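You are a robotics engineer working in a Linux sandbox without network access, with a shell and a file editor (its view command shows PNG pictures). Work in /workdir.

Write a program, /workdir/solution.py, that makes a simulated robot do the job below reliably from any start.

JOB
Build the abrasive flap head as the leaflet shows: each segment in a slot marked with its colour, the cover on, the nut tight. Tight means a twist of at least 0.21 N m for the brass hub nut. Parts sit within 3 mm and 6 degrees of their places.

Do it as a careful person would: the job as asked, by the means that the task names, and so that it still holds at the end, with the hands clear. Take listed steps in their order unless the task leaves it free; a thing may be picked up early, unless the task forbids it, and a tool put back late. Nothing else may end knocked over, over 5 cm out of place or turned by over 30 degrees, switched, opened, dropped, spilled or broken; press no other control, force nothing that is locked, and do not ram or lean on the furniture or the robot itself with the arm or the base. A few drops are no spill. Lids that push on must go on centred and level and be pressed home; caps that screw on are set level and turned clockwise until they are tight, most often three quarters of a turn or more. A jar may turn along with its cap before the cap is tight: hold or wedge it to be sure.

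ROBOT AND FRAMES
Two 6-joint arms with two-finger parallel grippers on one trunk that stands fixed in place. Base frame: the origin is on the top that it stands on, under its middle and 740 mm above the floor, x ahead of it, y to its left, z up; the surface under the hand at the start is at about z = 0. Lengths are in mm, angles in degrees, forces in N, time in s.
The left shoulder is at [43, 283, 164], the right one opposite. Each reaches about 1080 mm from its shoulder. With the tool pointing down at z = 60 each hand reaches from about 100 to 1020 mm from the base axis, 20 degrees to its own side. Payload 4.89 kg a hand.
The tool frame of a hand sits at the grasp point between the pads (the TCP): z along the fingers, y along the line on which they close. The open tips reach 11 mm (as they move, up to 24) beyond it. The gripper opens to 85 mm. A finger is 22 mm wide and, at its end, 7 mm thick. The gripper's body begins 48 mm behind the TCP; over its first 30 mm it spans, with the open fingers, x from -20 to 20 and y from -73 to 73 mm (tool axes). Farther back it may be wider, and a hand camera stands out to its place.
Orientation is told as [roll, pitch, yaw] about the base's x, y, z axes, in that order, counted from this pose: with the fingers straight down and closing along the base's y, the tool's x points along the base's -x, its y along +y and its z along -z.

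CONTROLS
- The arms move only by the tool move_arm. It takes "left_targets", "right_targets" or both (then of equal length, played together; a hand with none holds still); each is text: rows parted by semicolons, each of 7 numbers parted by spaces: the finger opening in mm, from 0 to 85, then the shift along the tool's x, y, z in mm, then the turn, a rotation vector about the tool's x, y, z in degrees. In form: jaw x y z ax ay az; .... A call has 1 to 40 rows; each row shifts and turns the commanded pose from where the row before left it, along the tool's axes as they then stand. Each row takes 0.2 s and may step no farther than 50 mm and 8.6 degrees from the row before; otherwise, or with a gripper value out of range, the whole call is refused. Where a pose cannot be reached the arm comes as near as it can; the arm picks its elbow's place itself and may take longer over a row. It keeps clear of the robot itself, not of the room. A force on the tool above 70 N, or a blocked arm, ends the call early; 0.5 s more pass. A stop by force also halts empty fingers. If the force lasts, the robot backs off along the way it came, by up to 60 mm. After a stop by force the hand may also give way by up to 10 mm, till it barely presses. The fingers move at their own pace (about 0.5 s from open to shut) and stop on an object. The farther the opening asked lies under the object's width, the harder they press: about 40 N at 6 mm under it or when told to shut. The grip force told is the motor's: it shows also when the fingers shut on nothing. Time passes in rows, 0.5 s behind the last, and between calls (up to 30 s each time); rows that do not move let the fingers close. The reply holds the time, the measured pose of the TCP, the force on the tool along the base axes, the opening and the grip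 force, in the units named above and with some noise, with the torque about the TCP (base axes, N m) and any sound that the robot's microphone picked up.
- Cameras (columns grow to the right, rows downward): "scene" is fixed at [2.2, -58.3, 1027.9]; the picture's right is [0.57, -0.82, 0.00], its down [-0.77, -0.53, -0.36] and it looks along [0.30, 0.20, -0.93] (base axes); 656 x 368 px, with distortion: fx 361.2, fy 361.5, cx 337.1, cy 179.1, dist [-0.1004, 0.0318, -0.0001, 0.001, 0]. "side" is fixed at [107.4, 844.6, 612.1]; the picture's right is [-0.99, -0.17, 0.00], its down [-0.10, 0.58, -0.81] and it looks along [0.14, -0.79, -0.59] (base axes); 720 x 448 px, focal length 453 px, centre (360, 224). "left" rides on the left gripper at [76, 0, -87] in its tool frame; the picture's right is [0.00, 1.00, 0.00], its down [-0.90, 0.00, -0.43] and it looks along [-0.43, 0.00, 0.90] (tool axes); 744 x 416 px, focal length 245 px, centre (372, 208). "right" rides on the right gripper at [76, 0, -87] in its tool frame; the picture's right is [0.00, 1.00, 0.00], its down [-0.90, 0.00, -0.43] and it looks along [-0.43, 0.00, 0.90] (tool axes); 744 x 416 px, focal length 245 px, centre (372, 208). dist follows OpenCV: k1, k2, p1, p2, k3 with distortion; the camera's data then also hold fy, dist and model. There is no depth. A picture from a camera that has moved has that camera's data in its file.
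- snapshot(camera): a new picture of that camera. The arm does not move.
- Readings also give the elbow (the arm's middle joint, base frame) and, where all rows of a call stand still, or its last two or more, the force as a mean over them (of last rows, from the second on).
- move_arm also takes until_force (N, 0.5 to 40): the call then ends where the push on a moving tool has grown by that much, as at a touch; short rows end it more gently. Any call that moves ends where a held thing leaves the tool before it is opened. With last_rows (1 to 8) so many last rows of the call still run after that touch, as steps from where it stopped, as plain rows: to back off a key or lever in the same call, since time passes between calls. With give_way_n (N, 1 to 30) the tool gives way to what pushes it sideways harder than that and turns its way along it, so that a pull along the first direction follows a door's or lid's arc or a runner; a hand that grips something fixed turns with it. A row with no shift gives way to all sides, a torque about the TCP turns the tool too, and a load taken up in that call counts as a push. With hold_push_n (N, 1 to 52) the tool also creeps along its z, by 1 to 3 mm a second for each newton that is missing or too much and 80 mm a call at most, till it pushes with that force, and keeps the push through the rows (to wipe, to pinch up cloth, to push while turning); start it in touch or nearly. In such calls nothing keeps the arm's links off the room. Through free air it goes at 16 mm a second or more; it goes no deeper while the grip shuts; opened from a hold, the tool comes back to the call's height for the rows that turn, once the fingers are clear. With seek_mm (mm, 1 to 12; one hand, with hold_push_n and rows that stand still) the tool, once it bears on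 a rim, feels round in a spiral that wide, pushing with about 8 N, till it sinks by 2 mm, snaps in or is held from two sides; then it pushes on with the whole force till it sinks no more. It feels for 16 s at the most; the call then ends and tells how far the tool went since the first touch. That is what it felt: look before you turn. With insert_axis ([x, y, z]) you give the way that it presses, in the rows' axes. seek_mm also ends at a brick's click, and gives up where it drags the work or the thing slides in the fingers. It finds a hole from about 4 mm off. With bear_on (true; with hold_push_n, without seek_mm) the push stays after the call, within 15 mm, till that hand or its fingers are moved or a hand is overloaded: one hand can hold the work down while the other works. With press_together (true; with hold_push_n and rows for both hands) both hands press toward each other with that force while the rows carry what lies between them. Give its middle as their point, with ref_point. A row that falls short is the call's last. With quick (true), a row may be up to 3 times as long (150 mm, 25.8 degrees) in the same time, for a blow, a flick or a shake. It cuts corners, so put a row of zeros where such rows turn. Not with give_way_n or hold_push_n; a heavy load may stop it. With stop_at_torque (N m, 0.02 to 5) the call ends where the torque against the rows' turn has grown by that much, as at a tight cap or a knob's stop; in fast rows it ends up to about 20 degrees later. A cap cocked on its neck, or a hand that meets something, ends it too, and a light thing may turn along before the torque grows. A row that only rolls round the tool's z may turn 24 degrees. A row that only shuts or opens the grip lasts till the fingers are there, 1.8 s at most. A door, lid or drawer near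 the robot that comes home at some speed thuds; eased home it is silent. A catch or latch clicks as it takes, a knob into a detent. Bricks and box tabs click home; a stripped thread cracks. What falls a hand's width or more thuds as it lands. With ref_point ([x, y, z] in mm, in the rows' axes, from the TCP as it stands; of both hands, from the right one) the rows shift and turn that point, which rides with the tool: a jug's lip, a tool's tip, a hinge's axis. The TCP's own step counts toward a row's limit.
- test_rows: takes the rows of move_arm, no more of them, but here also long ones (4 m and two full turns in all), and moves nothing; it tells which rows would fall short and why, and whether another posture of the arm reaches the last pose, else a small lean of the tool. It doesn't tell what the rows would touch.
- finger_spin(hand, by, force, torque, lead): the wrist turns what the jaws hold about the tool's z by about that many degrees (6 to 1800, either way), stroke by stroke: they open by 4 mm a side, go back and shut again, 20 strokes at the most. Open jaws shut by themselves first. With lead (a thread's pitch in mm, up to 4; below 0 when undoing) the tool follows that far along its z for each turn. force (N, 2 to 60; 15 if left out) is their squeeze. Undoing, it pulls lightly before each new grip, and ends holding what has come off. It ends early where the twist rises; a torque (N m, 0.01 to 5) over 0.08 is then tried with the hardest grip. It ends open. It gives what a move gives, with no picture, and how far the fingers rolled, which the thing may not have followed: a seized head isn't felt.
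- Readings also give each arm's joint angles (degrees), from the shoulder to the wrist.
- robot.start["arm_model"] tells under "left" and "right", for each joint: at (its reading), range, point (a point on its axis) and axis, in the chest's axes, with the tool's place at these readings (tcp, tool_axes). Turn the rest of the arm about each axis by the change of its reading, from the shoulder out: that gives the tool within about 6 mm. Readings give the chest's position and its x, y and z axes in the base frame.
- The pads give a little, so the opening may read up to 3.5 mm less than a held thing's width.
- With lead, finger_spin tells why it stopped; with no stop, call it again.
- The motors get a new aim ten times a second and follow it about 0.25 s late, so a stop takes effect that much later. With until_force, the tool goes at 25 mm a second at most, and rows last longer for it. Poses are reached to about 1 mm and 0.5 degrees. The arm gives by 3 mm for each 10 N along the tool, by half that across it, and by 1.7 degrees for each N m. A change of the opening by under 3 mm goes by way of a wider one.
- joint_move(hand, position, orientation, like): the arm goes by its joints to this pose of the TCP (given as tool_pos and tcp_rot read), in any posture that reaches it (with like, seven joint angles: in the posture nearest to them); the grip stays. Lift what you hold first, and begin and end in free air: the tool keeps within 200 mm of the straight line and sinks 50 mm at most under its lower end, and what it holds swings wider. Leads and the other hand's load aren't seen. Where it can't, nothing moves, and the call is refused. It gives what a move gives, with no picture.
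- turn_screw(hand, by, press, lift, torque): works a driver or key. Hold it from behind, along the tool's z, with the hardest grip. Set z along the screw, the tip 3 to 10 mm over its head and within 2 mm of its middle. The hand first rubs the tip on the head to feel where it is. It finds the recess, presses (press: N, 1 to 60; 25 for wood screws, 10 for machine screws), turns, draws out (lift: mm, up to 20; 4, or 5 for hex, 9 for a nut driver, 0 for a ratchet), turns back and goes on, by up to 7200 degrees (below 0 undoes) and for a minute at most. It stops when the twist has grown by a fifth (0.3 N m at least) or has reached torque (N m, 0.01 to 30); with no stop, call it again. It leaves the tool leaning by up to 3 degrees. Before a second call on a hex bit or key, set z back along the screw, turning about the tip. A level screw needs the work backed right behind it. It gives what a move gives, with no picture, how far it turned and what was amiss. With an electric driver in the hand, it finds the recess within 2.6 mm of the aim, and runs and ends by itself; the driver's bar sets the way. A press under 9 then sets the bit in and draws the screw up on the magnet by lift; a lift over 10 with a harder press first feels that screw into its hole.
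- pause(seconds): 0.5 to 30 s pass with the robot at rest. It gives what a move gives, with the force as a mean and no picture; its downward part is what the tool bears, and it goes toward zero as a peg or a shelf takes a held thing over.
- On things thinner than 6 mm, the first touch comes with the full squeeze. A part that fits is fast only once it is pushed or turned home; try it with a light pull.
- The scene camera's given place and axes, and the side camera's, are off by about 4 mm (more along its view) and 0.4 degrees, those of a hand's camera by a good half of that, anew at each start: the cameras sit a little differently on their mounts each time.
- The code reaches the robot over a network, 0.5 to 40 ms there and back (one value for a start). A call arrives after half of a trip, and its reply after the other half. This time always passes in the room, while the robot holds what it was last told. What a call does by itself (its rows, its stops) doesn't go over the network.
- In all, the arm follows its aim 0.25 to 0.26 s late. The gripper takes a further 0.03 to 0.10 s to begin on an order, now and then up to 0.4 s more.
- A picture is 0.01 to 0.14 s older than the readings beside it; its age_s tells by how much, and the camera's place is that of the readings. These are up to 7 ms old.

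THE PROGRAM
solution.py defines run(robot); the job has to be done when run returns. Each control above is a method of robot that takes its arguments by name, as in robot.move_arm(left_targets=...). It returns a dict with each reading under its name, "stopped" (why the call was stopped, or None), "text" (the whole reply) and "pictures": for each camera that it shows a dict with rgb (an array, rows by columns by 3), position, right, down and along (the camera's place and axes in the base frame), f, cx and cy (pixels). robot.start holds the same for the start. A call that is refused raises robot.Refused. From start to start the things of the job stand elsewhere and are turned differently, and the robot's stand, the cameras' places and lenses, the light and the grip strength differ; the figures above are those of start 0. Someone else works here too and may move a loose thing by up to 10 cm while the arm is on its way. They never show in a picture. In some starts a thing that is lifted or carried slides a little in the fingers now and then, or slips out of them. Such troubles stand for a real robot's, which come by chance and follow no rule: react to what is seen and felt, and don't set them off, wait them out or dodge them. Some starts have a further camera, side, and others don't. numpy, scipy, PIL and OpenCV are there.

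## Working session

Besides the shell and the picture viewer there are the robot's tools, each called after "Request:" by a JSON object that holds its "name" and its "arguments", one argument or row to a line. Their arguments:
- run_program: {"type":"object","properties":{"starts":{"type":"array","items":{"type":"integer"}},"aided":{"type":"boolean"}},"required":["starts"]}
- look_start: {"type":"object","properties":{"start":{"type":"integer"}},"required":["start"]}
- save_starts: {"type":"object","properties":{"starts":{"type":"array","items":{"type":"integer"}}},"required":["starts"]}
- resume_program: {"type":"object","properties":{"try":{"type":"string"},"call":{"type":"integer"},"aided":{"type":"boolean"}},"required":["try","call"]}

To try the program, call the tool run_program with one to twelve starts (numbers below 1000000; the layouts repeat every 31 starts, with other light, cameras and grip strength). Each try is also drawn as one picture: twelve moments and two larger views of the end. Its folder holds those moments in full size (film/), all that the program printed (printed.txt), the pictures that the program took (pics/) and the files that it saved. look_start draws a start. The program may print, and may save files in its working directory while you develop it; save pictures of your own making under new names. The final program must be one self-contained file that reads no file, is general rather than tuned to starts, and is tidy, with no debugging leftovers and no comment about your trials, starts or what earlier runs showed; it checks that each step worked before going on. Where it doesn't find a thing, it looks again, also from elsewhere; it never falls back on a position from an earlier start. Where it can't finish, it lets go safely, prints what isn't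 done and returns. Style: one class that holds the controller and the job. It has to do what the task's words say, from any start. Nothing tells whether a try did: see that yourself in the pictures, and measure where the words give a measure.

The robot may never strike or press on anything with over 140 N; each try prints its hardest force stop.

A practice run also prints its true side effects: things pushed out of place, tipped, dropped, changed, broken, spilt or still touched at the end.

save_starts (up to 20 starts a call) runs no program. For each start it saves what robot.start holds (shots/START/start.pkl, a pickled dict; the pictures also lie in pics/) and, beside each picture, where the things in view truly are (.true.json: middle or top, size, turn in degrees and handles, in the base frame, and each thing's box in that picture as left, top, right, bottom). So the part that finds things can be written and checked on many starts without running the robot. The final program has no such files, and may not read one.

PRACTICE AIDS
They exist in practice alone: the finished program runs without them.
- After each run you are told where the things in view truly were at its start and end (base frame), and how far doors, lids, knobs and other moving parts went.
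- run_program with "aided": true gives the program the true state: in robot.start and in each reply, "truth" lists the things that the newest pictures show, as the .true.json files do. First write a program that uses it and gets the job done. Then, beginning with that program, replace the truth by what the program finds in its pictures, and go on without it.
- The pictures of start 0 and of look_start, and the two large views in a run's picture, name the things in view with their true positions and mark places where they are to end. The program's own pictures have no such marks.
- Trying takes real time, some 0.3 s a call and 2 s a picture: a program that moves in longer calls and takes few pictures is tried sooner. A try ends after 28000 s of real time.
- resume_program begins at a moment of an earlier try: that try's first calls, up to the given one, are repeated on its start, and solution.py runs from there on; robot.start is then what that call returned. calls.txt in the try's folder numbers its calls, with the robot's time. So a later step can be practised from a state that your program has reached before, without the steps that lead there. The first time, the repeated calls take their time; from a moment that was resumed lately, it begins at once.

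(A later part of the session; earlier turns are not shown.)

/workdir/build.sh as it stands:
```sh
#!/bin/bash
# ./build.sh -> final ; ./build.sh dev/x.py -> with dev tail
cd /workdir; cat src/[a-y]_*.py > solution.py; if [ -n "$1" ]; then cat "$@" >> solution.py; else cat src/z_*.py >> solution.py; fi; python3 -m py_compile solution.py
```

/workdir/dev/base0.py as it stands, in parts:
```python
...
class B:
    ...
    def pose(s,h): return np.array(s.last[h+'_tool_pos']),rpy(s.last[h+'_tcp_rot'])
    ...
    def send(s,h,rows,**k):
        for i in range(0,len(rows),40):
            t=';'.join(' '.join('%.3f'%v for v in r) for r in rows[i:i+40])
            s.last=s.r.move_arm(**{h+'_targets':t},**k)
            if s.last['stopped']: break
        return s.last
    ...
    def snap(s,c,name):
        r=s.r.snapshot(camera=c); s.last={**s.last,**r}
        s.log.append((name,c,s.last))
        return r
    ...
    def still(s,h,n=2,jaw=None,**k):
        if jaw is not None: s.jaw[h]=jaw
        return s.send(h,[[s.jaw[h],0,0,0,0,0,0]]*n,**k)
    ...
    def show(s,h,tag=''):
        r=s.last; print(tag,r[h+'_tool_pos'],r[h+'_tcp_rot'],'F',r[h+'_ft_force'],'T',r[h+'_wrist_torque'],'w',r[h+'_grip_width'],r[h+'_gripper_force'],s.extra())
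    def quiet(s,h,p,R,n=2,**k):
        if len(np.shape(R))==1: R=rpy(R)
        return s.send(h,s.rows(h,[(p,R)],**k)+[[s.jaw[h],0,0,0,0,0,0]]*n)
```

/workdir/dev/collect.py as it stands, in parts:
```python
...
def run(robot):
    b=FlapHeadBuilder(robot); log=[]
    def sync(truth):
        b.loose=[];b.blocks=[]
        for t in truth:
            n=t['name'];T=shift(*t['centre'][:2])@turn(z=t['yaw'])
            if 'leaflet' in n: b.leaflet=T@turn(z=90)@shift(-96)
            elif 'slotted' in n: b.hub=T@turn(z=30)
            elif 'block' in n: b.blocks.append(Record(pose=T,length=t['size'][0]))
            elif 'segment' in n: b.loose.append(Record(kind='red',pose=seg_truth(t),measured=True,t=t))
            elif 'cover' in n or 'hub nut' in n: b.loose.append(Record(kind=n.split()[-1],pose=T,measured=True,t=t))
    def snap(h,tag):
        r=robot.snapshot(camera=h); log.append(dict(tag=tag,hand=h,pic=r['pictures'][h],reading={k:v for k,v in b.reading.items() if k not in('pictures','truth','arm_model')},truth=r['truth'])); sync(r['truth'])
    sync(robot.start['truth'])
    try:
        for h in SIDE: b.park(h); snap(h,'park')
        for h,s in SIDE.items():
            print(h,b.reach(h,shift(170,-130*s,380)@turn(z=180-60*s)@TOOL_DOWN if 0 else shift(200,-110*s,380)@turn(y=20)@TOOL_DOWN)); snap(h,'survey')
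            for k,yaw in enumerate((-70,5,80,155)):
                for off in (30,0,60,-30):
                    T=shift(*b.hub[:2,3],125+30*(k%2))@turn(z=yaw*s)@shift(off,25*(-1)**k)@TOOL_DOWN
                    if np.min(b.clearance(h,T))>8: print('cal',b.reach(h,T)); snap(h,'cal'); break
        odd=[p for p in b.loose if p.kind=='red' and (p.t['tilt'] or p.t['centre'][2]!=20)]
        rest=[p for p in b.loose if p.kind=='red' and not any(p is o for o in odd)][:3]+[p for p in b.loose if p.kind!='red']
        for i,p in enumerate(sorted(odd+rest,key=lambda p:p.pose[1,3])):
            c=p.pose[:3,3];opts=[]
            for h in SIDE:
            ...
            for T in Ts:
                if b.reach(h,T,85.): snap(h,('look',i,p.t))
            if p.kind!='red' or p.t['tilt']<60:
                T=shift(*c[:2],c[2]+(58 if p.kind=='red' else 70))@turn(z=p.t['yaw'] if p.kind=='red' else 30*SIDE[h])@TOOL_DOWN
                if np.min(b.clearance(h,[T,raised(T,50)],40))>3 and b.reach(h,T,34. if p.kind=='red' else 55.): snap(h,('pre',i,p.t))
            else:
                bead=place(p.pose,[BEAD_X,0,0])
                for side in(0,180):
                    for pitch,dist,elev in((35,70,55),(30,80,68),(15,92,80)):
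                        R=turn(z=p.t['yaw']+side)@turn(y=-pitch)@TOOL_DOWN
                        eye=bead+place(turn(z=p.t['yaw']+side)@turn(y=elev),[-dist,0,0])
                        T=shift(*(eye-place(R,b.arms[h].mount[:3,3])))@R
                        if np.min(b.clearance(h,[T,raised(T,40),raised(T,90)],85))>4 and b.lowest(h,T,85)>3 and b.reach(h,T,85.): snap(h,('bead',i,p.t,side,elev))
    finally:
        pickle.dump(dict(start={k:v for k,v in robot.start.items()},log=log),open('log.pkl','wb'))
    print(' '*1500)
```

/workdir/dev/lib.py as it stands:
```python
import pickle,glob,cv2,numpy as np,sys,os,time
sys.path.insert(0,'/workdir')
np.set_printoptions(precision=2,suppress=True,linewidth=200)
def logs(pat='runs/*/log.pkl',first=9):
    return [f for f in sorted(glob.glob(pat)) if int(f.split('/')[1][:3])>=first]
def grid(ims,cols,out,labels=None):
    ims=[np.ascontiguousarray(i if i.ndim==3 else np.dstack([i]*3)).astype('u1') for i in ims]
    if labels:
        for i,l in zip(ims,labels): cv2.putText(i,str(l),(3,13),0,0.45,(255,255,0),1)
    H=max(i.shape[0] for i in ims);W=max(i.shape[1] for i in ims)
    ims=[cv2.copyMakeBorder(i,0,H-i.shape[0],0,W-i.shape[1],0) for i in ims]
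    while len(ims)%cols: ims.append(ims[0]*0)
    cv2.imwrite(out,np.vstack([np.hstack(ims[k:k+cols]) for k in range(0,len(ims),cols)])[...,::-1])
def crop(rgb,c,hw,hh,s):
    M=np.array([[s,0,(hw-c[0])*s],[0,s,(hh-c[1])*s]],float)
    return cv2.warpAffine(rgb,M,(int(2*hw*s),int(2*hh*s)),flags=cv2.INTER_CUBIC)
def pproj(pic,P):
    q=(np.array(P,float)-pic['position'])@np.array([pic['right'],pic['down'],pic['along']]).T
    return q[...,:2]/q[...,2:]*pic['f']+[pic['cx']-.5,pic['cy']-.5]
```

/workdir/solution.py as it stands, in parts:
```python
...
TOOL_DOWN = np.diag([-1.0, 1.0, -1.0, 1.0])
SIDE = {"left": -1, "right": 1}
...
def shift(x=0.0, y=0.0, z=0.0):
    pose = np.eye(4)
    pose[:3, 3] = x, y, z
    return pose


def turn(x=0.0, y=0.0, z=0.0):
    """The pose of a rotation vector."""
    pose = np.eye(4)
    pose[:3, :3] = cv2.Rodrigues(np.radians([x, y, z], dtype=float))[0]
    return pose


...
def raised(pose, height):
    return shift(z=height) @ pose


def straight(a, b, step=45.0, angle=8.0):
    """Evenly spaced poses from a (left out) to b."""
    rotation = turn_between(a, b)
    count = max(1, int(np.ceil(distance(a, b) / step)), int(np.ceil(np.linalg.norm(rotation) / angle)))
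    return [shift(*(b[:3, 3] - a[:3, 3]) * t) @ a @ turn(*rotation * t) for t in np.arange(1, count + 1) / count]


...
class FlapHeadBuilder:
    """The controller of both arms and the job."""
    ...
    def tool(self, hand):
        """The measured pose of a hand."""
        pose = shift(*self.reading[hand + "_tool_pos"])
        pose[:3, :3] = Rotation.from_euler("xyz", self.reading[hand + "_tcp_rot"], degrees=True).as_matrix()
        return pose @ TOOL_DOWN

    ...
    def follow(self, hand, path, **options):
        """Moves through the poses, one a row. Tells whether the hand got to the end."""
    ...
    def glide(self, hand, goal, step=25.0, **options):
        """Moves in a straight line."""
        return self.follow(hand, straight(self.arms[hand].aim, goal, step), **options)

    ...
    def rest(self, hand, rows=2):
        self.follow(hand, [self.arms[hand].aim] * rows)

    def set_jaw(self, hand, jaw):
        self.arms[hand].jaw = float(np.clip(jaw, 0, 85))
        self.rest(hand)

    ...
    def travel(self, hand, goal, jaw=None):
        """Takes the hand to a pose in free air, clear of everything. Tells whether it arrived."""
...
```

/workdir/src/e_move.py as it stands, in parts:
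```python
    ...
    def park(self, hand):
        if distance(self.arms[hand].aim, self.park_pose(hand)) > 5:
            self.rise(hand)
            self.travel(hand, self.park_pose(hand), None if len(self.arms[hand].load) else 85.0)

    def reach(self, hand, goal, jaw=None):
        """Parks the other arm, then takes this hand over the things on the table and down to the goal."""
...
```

```bash
cd /workdir && cat runs/007_start5/calls.txt | tr '\n' '|' | cut -c1-2500; ls runs/007_start5 | head -30; cat dev/base0.py > solution.py; cat >> solution.py <<'EOF'

def run(robot):
    b=B(robot); h='left'; b.jaw[h]=47
    def tr():
        r=b.snap('left','x'); t={t['name']:t for t in r['truth']}
        print({k:(v['centre'],v['yaw']) for k,v in t.items() if k in('brass hub nut','slotted hub','hub cover')}); return t
    t=tr(); c=t['brass hub nut']['centre']
    for k,push in enumerate((15,15,25,25,25,35)):
        b.quiet(h,[c[0]+.3,c[1]-.3,93],[0,0,60],jaw=47)
        b.still(h,3,jaw=0); b.show(h,'grip')
        b.still(h,5,hold_push_n=push); b.show(h,'push')
        r=b.send(h,[[0,0,0,0,0,0,3]]*40,hold_push_n=push,stop_at_torque=0.3); b.show(h,'turn')
        tr()
        stop=r['stopped']
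        if stop:
            b.still(h,3); b.show(h,'still')
        b.still(h,3,jaw=47); b.show(h,'open')
        b.cmd[h]=b.pose(h)
        if stop: break
    b.quiet(h,[c[0],c[1],200],b.cmd[h][1]); tr()
EOF
```

```text
1 1.4 s move_arm|2 3.7 s move_arm|3 3.7 s snapshot|4 9.2 s move_arm|5 9.3 s snapshot|6 12.0 s move_arm|7 12.0 s snapshot|8 13.8 s move_arm|9 15.2 s move_arm|10 16.1 s move_arm|11 17.7 s move_arm|12 17.7 s snapshot|13 20.6 s move_arm|14 24.6 s move_arm|15 26.6 s move_arm|16 26.6 s snapshot|17 27.8 s move_arm|18 27.8 s snapshot|19 29.8 s move_arm|20 29.8 s snapshot|21 32.1 s move_arm|22 35.0 s move_arm|23 39.0 s move_arm|24 40.7 s move_arm|25 42.2 s move_arm|26 43.8 s move_arm|27 47.7 s move_arm|28 47.7 s snapshot|29 51.4 s move_arm|30 51.5 s snapshot|31 54.2 s move_arm|32 54.2 s snapshot|33 56.1 s move_arm|34 57.1 s move_arm|35 58.0 s move_arm|36 59.5 s move_arm|37 59.6 s snapshot|38 61.9 s move_arm|39 61.9 s snapshot|40 63.1 s move_arm|41 63.2 s snapshot|42 64.8 s move_arm|43 66.1 s move_arm|44 67.2 s move_arm|45 67.2 s snapshot|46 67.3 s snapshot|47 71.0 s move_arm|48 71.0 s snapshot|49 73.8 s move_arm|50 73.8 s snapshot|51 75.7 s move_arm|52 76.7 s move_arm|53 77.6 s move_arm|54 79.1 s move_arm|55 79.1 s snapshot|56 81.1 s move_arm|57 81.1 s snapshot|58 82.3 s move_arm|59 86.0 s move_arm|60 86.0 s snapshot|61 126.3 s finger_spin|62 126.3 s snapshot|63 175.1 s finger_spin|64 175.1 s snapshot|65 224.1 s finger_spin|66 224.1 s snapshot|67 275.4 s finger_spin|68 275.4 s snapshot|69 325.9 s finger_spin|70 325.9 s snapshot|71 396.3 s finger_spin|72 396.3 s snapshot|73 397.5 s move_arm|74 398.8 s move_arm|75 398.8 s snapshot|
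calls.txt
film
film.png
log.pkl
pics
printed.txt
solution.py
```

Request:
{"name": "resume_program", "arguments": {
  "try": "007_start5",
  "call": 65,
  "aided": true
}}

```text
start 5: the program ran to its end; ended at 264 s after 39 calls; force stops 0; side effects: none; picture: runs/010_start5/film.png
truly, at the start (base frame, mm): slotted hub middle [257.0, 48.0, 40.0], turned -99.0 degrees; coarse abrasive segment middle [251.0, 153.0, 20.0], turned -18.0 degrees; medium abrasive segment middle [130.0, -120.0, 20.0], turned 11.0 degrees; fine abrasive segment middle [432.0, 213.0, 20.0], turned -115.0 degrees; coarse abrasive segment middle [298.0, -85.0, 20.0], turned -50.0 degrees; medium abrasive segment middle [167.0, 33.0, 20.0], turned 84.0 degrees; fine abrasive segment middle [402.0, -46.0, 20.0], turned 139.0 degrees; coarse abrasive segment middle [316.0, 404.0, 20.0], turned 154.0 degrees; medium abrasive segment middle [166.0, -281.0, 20.0], turned -32.0 degrees; fine abrasive segment middle [328.0, -299.0, 20.0], turned -155.0 degrees; hub cover middle [402.0, -209.0, 8.0], turned 168.0 degrees; brass hub nut middle [342.0, 262.0, 9.0], turned -131.0 degrees; flap head leaflet middle [569.0, -119.0, 133.0], turned -93.0 degrees
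truly, at the end (base frame, mm): slotted hub middle [256.0, 48.0, 40.0], turned 166.0 degrees; coarse abrasive segment middle [251.0, 153.0, 20.0], turned -18.0 degrees; medium abrasive segment middle [130.0, -120.0, 20.0], turned 11.0 degrees; fine abrasive segment middle [433.0, 214.0, 20.0], turned -115.0 degrees; coarse abrasive segment middle [298.0, -85.0, 20.0], turned -50.0 degrees; medium abrasive segment middle [167.0, 33.0, 20.0], turned 84.0 degrees; fine abrasive segment middle [402.0, -46.0, 20.0], turned 139.0 degrees; coarse abrasive segment middle [316.0, 404.0, 20.0], turned 154.0 degrees; medium abrasive segment middle [166.0, -281.0, 20.0], turned -32.0 degrees; fine abrasive segment middle [328.0, -299.0, 20.0], turned -155.0 degrees; hub cover middle [255.0, 48.0, 58.0], turned 69.0 degrees; brass hub nut middle [256.0, 48.0, 75.0], turned -144.0 degrees; ribbed block middle [215.0, 271.0, 10.0], turned -89.0 degrees; ribbed block middle [230.0, -220.0, 10.0], turned -90.0 degrees; flap head leaflet middle [569.0, -119.0, 133.0], turned -93.0 degrees
 -0.2, 140.4] F [-0.4, 0.1, -0.4] T [-0.01, -0.02, 0.01] w 30.7 32.8 {'stopped': None, 't': 245.9}
push [259.5, 45.1, 79.5] [-0.5, 0.0, 140.4] F [1.4, 3.1, 17.3] T [0.02, 0.08, 0.01] w 30.3 32.6 {'stopped': None, 't': 247.4}
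turn [259.4, 45.0, 79.5] [-0.6, 0.0, 140.4] F [3.7, 7.8, 16.8] T [-0.02, 0.13, 0.0] w 30.3 32.7 {'stopped': None, 't': 248.2, 'left hand out of reach, approached as far as the arm can': 'row 1 (row 1: joint 6 at its end (1 is at the shoulder); short by 0.0 mm and 3.0 degrees)'}
{'slotted hub': ([256.0, 48.0, 40.0], 166.0), 'hub cover': ([255.0, 48.0, 58.0], 69.0), 'brass hub nut': ([256.0, 48.0, 75.0], -145.0)}
open [259.4, 45.2, 79.4] [-0.5, -0.1, 140.4] F [-0.2, -0.1, -0.1] T [0.01, -0.03, -0.01] w 46.8 0.1 {'stopped': None, 't': 250.1}
grip [259.2, 45.4, 79.6] [-0.5, -0.1, 140.4] F [0.3, 0.1, 0.4] T [-0.02, 0.0, 0.01] w 30.3 32.2 {'stopped': None, 't': 252.2}
push [259.6, 45.0, 77.5] [-0.2, 0.0, 140.3] F [-0.6, 5.1, 23.5] T [-0.04, 0.27, -0.06] w 30.3 32.2 {'stopped': None, 't': 253.7}
turn [259.6, 44.9, 77.5] [-0.2, -0.1, 140.3] F [0.8, 8.3, 25.2] T [-0.12, 0.19, -0.06] w 30.3 32.7 {'stopped': None, 't': 254.5, 'left hand out of reach, approached as far as the arm can': 'row 1 (row 1: joint 6 at its end (1 is at the shoulder); short by 0.0 mm and 3.0 degrees)'}
{'slotted hub': ([256.0, 48.0, 40.0], 166.0), 'hub cover': ([255.0, 48.0, 58.0], 69.0), 'brass hub nut': ([256.0, 48.0, 75.0], -145.0)}
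open [259.3, 45.1, 77.5] [-0.1, -0.1, 140.3] F [0.8, -0.4, 0.3] T [-0.01, 0.01, 0.0] w 46.6 0.0 {'stopped': None, 't': 256.2}
grip [259.1, 45.3, 77.7] [-0.1, -0.1, 140.3] F [0.3, -0.1, 0.4] T [0.01, 0.01, 0.02] w 30.3 32.6 {'stopped': None, 't': 258.3}
push [259.2, 45.2, 77.5] [0.0, 0.0, 140.7] F [-3.5, 10.8, 35.4] T [0.11, 0.21, -0.07] w 30.3 32.2 {'stopped': None, 't': 259.8}
turn [259.2, 45.1, 77.5] [0.0, 0.0, 140.7] F [-1.9, 14.5, 35.6] T [0.08, 0.21, -0.12] w 30.3 33.0 {'stopped': None, 't': 260.6, 'left hand out of reach, approached as far as the arm can': 'row 1 (row 1: joint 6 at its end (1 is at the shoulder); short by 0.0 mm and 3.0 degrees)'}
{'slotted hub': ([255.0, 48.0, 40.0], 166.0), 'hub cover': ([255.0, 48.0, 58.0], 69.0), 'brass hub nut': ([255.0, 48.0, 75.0], -144.0)}
open [259.6, 45.0, 77.5] [0.0, 0.0, 140.8] F [0.4, -0.7, 0.3] T [0.01, 0.0, 0.01] w 47.0 0.1 {'stopped': None, 't': 262.8}
{'slotted hub': ([256.0, 48.0, 40.0], 166.0), 'hub cover': ([255.0, 48.0, 58.0], 69.0), 'brass hub nut': ([256.0, 48.0, 75.0], -144.0)}
```

```bash
cd /workdir && cat > dev/nut1.py <<'EOF'

def run(robot):
    b=FlapHeadBuilder(robot); h='left'; b.arms[h].jaw=47
    def show(tag):
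        r=b.reading; print(tag,r[h+'_tool_pos'],r[h+'_tcp_rot'],'F',r[h+'_ft_force'],'T',r[h+'_wrist_torque'],'w',r[h+'_grip_width'],(r['stopped'] or '')[:150])
    def tr():
        r=robot.snapshot(camera=h); t={t['name']:t for t in r['truth']}
        print({k[:5]:(v['centre'],v['yaw']) for k,v in t.items() if k in('brass hub nut','slotted hub','hub cover')}); return t
    t=tr(); c=t['brass hub nut']['centre']
    T=shift(c[0]+.3,c[1]-.3,93)@turn(z=30)@TOOL_DOWN
    b.glide(h,raised(b.arms[h].aim,30)); b.travel(h,raised(T,30)); b.glide(h,T,8)
    for k,push in enumerate((15,15,25,25,25,35)):
        b.glide(h,T); b.rest(h)
        b.set_jaw(h,0); show('grip')
        b.follow(h,[T]*5,hold_push_n=push); show('push')
        ok=b.follow(h,straight(T,T@turn(z=120),9,3),hold_push_n=push,stop_at_torque=0.3); show('turn')
        tr()
        if not ok:
            b.rest(h,3); show('still')
        b.arms[h].aim=b.tool(h); b.set_jaw(h,47); show('open')
        b.arms[h].aim=b.tool(h)
        if not ok: break
    b.glide(h,raised(b.arms[h].aim,80)); tr()
EOF
./build.sh dev/nut1.py; python3 - <<'EOF'
import pickle
s=open('solution.py').read()
s=s.replace("def run(robot):\n","def run(robot):\n    import pickle\n    s0=pickle.load(open('/workdir/shots/5/start.pkl','rb')); print(list(robot.start), list(robot.start['pictures']))\n    robot.start.setdefault('arm_model',s0['arm_model']); robot.start['pictures']={h:robot.snapshot(camera=h)['pictures'][h] for h in SIDE}\n")
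open('solution.py','w').write(s)
EOF
```

```text
(no output)
```

Request:
{"name": "resume_program", "arguments": {
  "try": "007_start5",
  "call": 65,
  "aided": true
}}

```text
start 5: the program ran to its end; ended at 251 s after 16 calls; force stops 0; side effects: none; picture: runs/011_start5/film.png
truly, at the start (base frame, mm): slotted hub middle [257.0, 48.0, 40.0], turned -99.0 degrees; coarse abrasive segment middle [251.0, 153.0, 20.0], turned -18.0 degrees; medium abrasive segment middle [130.0, -120.0, 20.0], turned 11.0 degrees; fine abrasive segment middle [432.0, 213.0, 20.0], turned -115.0 degrees; coarse abrasive segment middle [298.0, -85.0, 20.0], turned -50.0 degrees; medium abrasive segment middle [167.0, 33.0, 20.0], turned 84.0 degrees; fine abrasive segment middle [402.0, -46.0, 20.0], turned 139.0 degrees; coarse abrasive segment middle [316.0, 404.0, 20.0], turned 154.0 degrees; medium abrasive segment middle [166.0, -281.0, 20.0], turned -32.0 degrees; fine abrasive segment middle [328.0, -299.0, 20.0], turned -155.0 degrees; hub cover middle [402.0, -209.0, 8.0], turned 168.0 degrees; brass hub nut middle [342.0, 262.0, 9.0], turned -131.0 degrees; flap head leaflet middle [569.0, -119.0, 133.0], turned -93.0 degrees
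truly, at the end (base frame, mm): slotted hub middle [257.0, 47.0, 40.0], turned 166.0 degrees; coarse abrasive segment middle [251.0, 153.0, 20.0], turned -18.0 degrees; medium abrasive segment middle [130.0, -120.0, 20.0], turned 11.0 degrees; fine abrasive segment middle [433.0, 214.0, 20.0], turned -115.0 degrees; coarse abrasive segment middle [298.0, -85.0, 20.0], turned -50.0 degrees; medium abrasive segment middle [167.0, 33.0, 20.0], turned 84.0 degrees; fine abrasive segment middle [402.0, -46.0, 20.0], turned 139.0 degrees; coarse abrasive segment middle [316.0, 404.0, 20.0], turned 154.0 degrees; medium abrasive segment middle [166.0, -281.0, 20.0], turned -32.0 degrees; fine abrasive segment middle [328.0, -299.0, 20.0], turned -155.0 degrees; hub cover middle [256.0, 47.0, 58.0], turned 70.0 degrees; brass hub nut middle [257.0, 47.0, 75.0], turned 117.0 degrees; ribbed block middle [215.0, 271.0, 10.0], turned -89.0 degrees; ribbed block middle [230.0, -220.0, 10.0], turned -90.0 degrees; flap head leaflet middle [569.0, -119.0, 133.0], turned -93.0 degrees
['stopped', 'text', 't', 'left_tool_pos', 'left_tcp_rot', 'left_ft_force', 'left_mean force', 'left_wrist_torque', 'left_grip_width', 'left_gripper_force', 'left_joint angles', 'left_elbow', 'right_tool_pos', 'right_tcp_rot', 'right_ft_force', 'right_mean force', 'right_wrist_torque', 'right_grip_width', 'right_gripper_force', 'right_joint angles', 'right_elbow', 'chest position', 'chest axes', 'fingers rolled', 'strokes', 'truth', 'pictures', 'arm_model'] []
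{'slott': ([257.0, 48.0, 40.0], 166.0), 'hub c': ([256.0, 48.0, 58.0], 70.0), 'brass': ([257.0, 48.0, 75.0], -135.0)}
grip [257.2, 47.8, 91.9] [0.1, 0.2, 30.1] F [-2.2, 1.5, -0.2] T [0.04, 0.01, 0.02] w 30.8 
push [257.2, 47.8, 91.6] [0.1, 0.2, 30.1] F [-3.6, 4.0, 16.2] T [0.07, 0.09, 0.0] w 30.8 
turn [257.1, 46.8, 90.7] [-0.2, 0.0, -78.9] F [-1.9, 1.9, 1.6] T [-0.04, -0.01, -0.07] w 30.8 stopped in row 37 (left hand): the torque grew by the amount asked; the commanded pose is now the measured one
{'slott': ([257.0, 47.0, 40.0], 166.0), 'hub c': ([256.0, 47.0, 58.0], 70.0), 'brass': ([257.0, 47.0, 75.0], 117.0)}
still [257.1, 46.8, 90.7] [-0.2, -0.1, -78.9] F [-1.0, 0.2, -0.3] T [-0.01, -0.02, 0.02] w 30.8 
open [257.1, 46.8, 90.6] [-0.2, -0.1, -78.9] F [0.1, -0.8, -0.4] T [-0.03, -0.01, -0.01] w 47.0 
{'slott': ([257.0, 47.0, 40.0], 166.0), 'hub c': ([256.0, 47.0, 58.0], 70.0), 'brass': ([257.0, 47.0, 75.0], 117.0)}
```

```bash
cd /workdir && cat > dev/resume_fix.py <<'EOF'

def fix_start(robot):
    import pickle
    if not robot.start.get('pictures') or 'left' not in robot.start['pictures'] or 'right' not in robot.start['pictures']:
        robot.start['pictures']={h:robot.snapshot(camera=h)['pictures'][h] for h in SIDE}
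EOF
cat > dev/nut1.py <<'EOF'

def run(robot):
    fix_start(robot)
    b=FlapHeadBuilder(robot); h='left'; b.arms[h].jaw=47
    def show(tag):
        r=b.reading; print(tag,r[h+'_tool_pos'],r[h+'_tcp_rot'][2],'F',r[h+'_ft_force'],'T',r[h+'_wrist_torque'][2],(r['stopped'] or '')[30:70])
    def tr():
        r=robot.snapshot(camera=h); t={t['name']:t for t in r['truth']}
        print({k[:5]:(v['centre'],v['yaw']) for k,v in t.items() if k in('brass hub nut','slotted hub','hub cover')}); return t
    t=tr(); c=t['brass hub nut']['centre']
    T=shift(c[0]+.3,c[1]-.6,93)@turn(z=60)@TOOL_DOWN
    b.glide(h,raised(b.arms[h].aim,30)); b.travel(h,raised(T,30)); b.glide(h,T,8)
    b.set_jaw(h,0); show('grip')
    b.follow(h,[T]*5,hold_push_n=22,bear_on=True); show('push'); print(b.reading['text'])
    for k in range(30):
        T=b.arms[h].aim; a=10 if k<8 else 4
        p=straight(T,T@turn(z=a),9,2)
        b.follow(h,p+p[-1:]*2,hold_push_n=22,bear_on=True); show('turn')
        if abs(b.reading[h+'_wrist_torque'][2])>.5: break
    tr()
    b.arms[h].aim=b.tool(h); b.set_jaw(h,47); show('open')
    b.glide(h,raised(b.arms[h].aim,80)); tr()
EOF
./build.sh dev/resume_fix.py dev/nut1.py
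```

```text
(no output)
```

Request:
{"name": "resume_program", "arguments": {
  "try": "007_start5",
  "call": 65,
  "aided": true
}}

```text
start 5: the program ran to its end; ended at 266 s after 28 calls; force stops 0; side effects: none; picture: runs/012_start5/film.png
truly, at the start (base frame, mm): slotted hub middle [257.0, 48.0, 40.0], turned -99.0 degrees; coarse abrasive segment middle [251.0, 153.0, 20.0], turned -18.0 degrees; medium abrasive segment middle [130.0, -120.0, 20.0], turned 11.0 degrees; fine abrasive segment middle [432.0, 213.0, 20.0], turned -115.0 degrees; coarse abrasive segment middle [298.0, -85.0, 20.0], turned -50.0 degrees; medium abrasive segment middle [167.0, 33.0, 20.0], turned 84.0 degrees; fine abrasive segment middle [402.0, -46.0, 20.0], turned 139.0 degrees; coarse abrasive segment middle [316.0, 404.0, 20.0], turned 154.0 degrees; medium abrasive segment middle [166.0, -281.0, 20.0], turned -32.0 degrees; fine abrasive segment middle [328.0, -299.0, 20.0], turned -155.0 degrees; hub cover middle [402.0, -209.0, 8.0], turned 168.0 degrees; brass hub nut middle [342.0, 262.0, 9.0], turned -131.0 degrees; flap head leaflet middle [569.0, -119.0, 133.0], turned -93.0 degrees
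truly, at the end (base frame, mm): slotted hub middle [259.0, 47.0, 40.0], turned 165.0 degrees; coarse abrasive segment middle [251.0, 153.0, 20.0], turned -18.0 degrees; medium abrasive segment middle [130.0, -120.0, 20.0], turned 11.0 degrees; fine abrasive segment middle [433.0, 214.0, 20.0], turned -115.0 degrees; coarse abrasive segment middle [298.0, -85.0, 20.0], turned -50.0 degrees; medium abrasive segment middle [167.0, 33.0, 20.0], turned 84.0 degrees; fine abrasive segment middle [402.0, -46.0, 20.0], turned 139.0 degrees; coarse abrasive segment middle [316.0, 404.0, 20.0], turned 154.0 degrees; medium abrasive segment middle [166.0, -281.0, 20.0], turned -32.0 degrees; fine abrasive segment middle [328.0, -299.0, 20.0], turned -155.0 degrees; hub cover middle [258.0, 47.0, 58.0], turned 57.0 degrees; brass hub nut middle [259.0, 47.0, 75.0], turned 116.0 degrees; ribbed block middle [215.0, 271.0, 10.0], turned -89.0 degrees; ribbed block middle [230.0, -220.0, 10.0], turned -90.0 degrees; flap head leaflet middle [569.0, -119.0, 133.0], turned -93.0 degrees
{'slott': ([257.0, 48.0, 40.0], 166.0), 'hub c': ([256.0, 48.0, 58.0], 70.0), 'brass': ([257.0, 48.0, 75.0], -135.0)}
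grip [258.2, 47.6, 92.4] 59.8 F [-2.7, 0.4, 0.8] T 0.03 
push [258.3, 47.3, 90.8] 59.8 F [-7.9, 4.5, 21.8] T 0.03 
t: 237.1
left_tool_pos: [258.3, 47.3, 90.8]
left_tcp_rot: [0.3, 0.3, 59.8]
left_ft_force: [-7.9, 4.5, 21.8]
left_mean force: [-7.91, 4.61, 18.68]
left_still pressing with: 22
left_wrist_torque: [0.04, 0.15, 0.03]
left_grip_width: 30.9
left_gripper_force: 32.9
left_joint angles: [43.2, 0.5, 0.0, 130.3, 130.6, 89.6, 103.1]
left_elbow: [58.2, 412.2, 588.8]
right_tool_pos: [500.6, -450.2, 379.5]
right_tcp_rot: [0.1, -0.2, -0.2]
right_ft_force: [-0.3, 0.4, 0.7]
right_mean force: [-0.05, 0.06, 0.16]
right_wrist_torque: [-0.04, 0.03, -0.02]
right_grip_width: 84.9
right_gripper_force: 0.1
right_joint angles: [-21.6, -9.5, 0.0, 93.9, 84.6, 89.9, -21.4]
right_elbow: [-2.6, -387.6, 582.7]
left joints allow a turn about the tool's z of: [270.0, -70.0]
chest position: [0.1, 0.0, 164.0]
chest axes: [[1.0, 0.0, 0.0002], [0.0, 1.0, 0.0], [-0.0002, 0.0, 1.0]]
turn [258.5, 47.2, 89.6] 50.1 F [-5.2, 5.2, 20.6] T 0.02 
turn [258.5, 47.2, 88.6] 40.1 F [-4.3, 4.3, 21.5] T 0.02 
turn [258.6, 47.1, 88.0] 30.2 F [-4.6, 4.4, 21.2] T 0.03 
turn [258.8, 47.1, 86.0] 20.3 F [-3.7, 4.1, 21.0] T -0.02 
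turn [259.0, 47.1, 84.9] 10.1 F [-4.2, 3.9, 21.5] T 0.03 
turn [259.3, 46.8, 83.9] 0.0 F [-2.4, 4.0, 20.0] T 0.05 
turn [259.6, 46.6, 82.2] -10.0 F [-1.5, 4.1, 20.5] T 0.05 
turn [259.6, 46.3, 80.0] -20.0 F [-1.3, 0.4, 19.7] T -0.02 
turn [259.9, 46.4, 77.4] -23.8 F [-1.8, -1.3, 17.3] T 0.04 
turn [259.9, 46.3, 77.4] -27.6 F [-1.6, 0.1, 20.5] T 0.12 
turn [259.9, 46.2, 77.4] -31.7 F [-2.6, 0.4, 23.3] T 0.13 
turn [259.9, 46.2, 77.4] -35.4 F [-2.7, 0.2, 23.7] T 0.19 
turn [259.8, 46.1, 77.4] -39.6 F [-2.3, 0.2, 23.7] T 0.23 
turn [259.8, 46.1, 77.4] -43.2 F [-1.4, -0.3, 21.4] T 0.3 
turn [259.7, 46.0, 77.4] -47.2 F [-2.9, -0.3, 21.5] T 0.45 
turn [259.7, 46.0, 77.4] -50.9 F [-1.8, -0.8, 21.2] T 0.51 
{'slott': ([259.0, 47.0, 40.0], 165.0), 'hub c': ([258.0, 47.0, 58.0], 57.0), 'brass': ([259.0, 47.0, 75.0], 116.0)}
open [259.6, 46.6, 74.8] -51.5 F [-0.3, 0.8, 14.4] T 0.22 
{'slott': ([259.0, 47.0, 40.0], 165.0), 'hub c': ([258.0, 47.0, 58.0], 57.0), 'brass': ([259.0, 47.0, 75.0], 116.0)}
```

```bash
cd /workdir && head -n 45 runs/012_start5/printed.txt | cut -c1-200
```

```text
{'slott': ([257.0, 48.0, 40.0], 166.0), 'hub c': ([256.0, 48.0, 58.0], 70.0), 'brass': ([257.0, 48.0, 75.0], -135.0)}
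grip [258.2, 47.6, 92.4] 59.8 F [-2.7, 0.4, 0.8] T 0.03 
push [258.3, 47.3, 90.8] 59.8 F [-7.9, 4.5, 21.8] T 0.03 
t: 237.1
left_tool_pos: [258.3, 47.3, 90.8]
left_tcp_rot: [0.3, 0.3, 59.8]
left_ft_force: [-7.9, 4.5, 21.8]
left_mean force: [-7.91, 4.61, 18.68]
left_still pressing with: 22
left_wrist_torque: [0.04, 0.15, 0.03]
left_grip_width: 30.9
left_gripper_force: 32.9
left_joint angles: [43.2, 0.5, 0.0, 130.3, 130.6, 89.6, 103.1]
left_elbow: [58.2, 412.2, 588.8]
right_tool_pos: [500.6, -450.2, 379.5]
right_tcp_rot: [0.1, -0.2, -0.2]
right_ft_force: [-0.3, 0.4, 0.7]
right_mean force: [-0.05, 0.06, 0.16]
right_wrist_torque: [-0.04, 0.03, -0.02]
right_grip_width: 84.9
right_gripper_force: 0.1
right_joint angles: [-21.6, -9.5, 0.0, 93.9, 84.6, 89.9, -21.4]
right_elbow: [-2.6, -387.6, 582.7]
left joints allow a turn about the tool's z of: [270.0, -70.0]
chest position: [0.1, 0.0, 164.0]
chest axes: [[1.0, 0.0, 0.0002], [0.0, 1.0, 0.0], [-0.0002, 0.0, 1.0]]
turn [258.5, 47.2, 89.6] 50.1 F [-5.2, 5.2, 20.6] T 0.02 
turn [258.5, 47.2, 88.6] 40.1 F [-4.3, 4.3, 21.5] T 0.02 
turn [258.6, 47.1, 88.0] 30.2 F [-4.6, 4.4, 21.2] T 0.03 
turn [258.8, 47.1, 86.0] 20.3 F [-3.7, 4.1, 21.0] T -0.02 
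turn [259.0, 47.1, 84.9] 10.1 F [-4.2, 3.9, 21.5] T 0.03 
turn [259.3, 46.8, 83.9] 0.0 F [-2.4, 4.0, 20.0] T 0.05 
turn [259.6, 46.6, 82.2] -10.0 F [-1.5, 4.1, 20.5] T 0.05 
turn [259.6, 46.3, 80.0] -20.0 F [-1.3, 0.4, 19.7] T -0.02 
turn [259.9, 46.4, 77.4] -23.8 F [-1.8, -1.3, 17.3] T 0.04 
turn [259.9, 46.3, 77.4] -27.6 F [-1.6, 0.1, 20.5] T 0.12 
turn [259.9, 46.2, 77.4] -31.7 F [-2.6, 0.4, 23.3] T 0.13 
turn [259.9, 46.2, 77.4] -35.4 F [-2.7, 0.2, 23.7] T 0.19 
turn [259.8, 46.1, 77.4] -39.6 F [-2.3, 0.2, 23.7] T 0.23 
turn [259.8, 46.1, 77.4] -43.2 F [-1.4, -0.3, 21.4] T 0.3 
turn [259.7, 46.0, 77.4] -47.2 F [-2.9, -0.3, 21.5] T 0.45 
turn [259.7, 46.0, 77.4] -50.9 F [-1.8, -0.8, 21.2] T 0.51 
{'slott': ([259.0, 47.0, 40.0], 165.0), 'hub c': ([258.0, 47.0, 58.0], 57.0), 'brass': ([259.0, 47.0, 75.0], 116.0)}
open [259.6, 46.6, 74.8] -51.5 F [-0.3, 0.8, 14.4] T 0.22 
{'slott': ([259.0, 47.0, 40.0], 165.0), 'hub c': ([258.0, 47.0, 58.0], 57.0), 'brass': ([259.0, 47.0, 75.0], 116.0)}
```

```bash
cd /workdir
python3 - <<'EOF'
s=open('/workdir/dev/collect.py').read()
s=s.replace("""            print(h,b.reach(h,shift(170,-130*s,380)@turn(z=180-60*s)@TOOL_DOWN if 0 else shift(200,-110*s,380)@turn(y=20)@TOOL_DOWN)); snap(h,'survey')
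""","""            for p in((300,-540*s,380),(200,-110*s,380)):
                print(h,b.reach(h,shift(*p)@turn(y=20)@TOOL_DOWN)); snap(h,'survey')
""").replace("((35,70,55),(30,80,68),(15,92,80))","((35,72,68),(25,85,72),(10,110,80))").replace("print(' '*1500)","print(' '*2500)")
s=s.replace("for h in SIDE: b.park(h); snap(h,'park')","for h in SIDE: b.park(h)\n        for h in SIDE: snap(h,'park')\n        snap('scene','scene')")
s=s.replace("""    def sync(truth):
        b.loose=[];b.blocks=[]
""","""    def sync(truth):
        b.loose=[]
        if sum('block' in t['name'] for t in truth)>=len(b.blocks): b.blocks=[]
        else: truth=[t for t in truth if 'block' not in t['name']]
""")
open('/workdir/dev/collect.py','w').write(s)
EOF
./build.sh dev/collect.py
```

```text
(no output)
```

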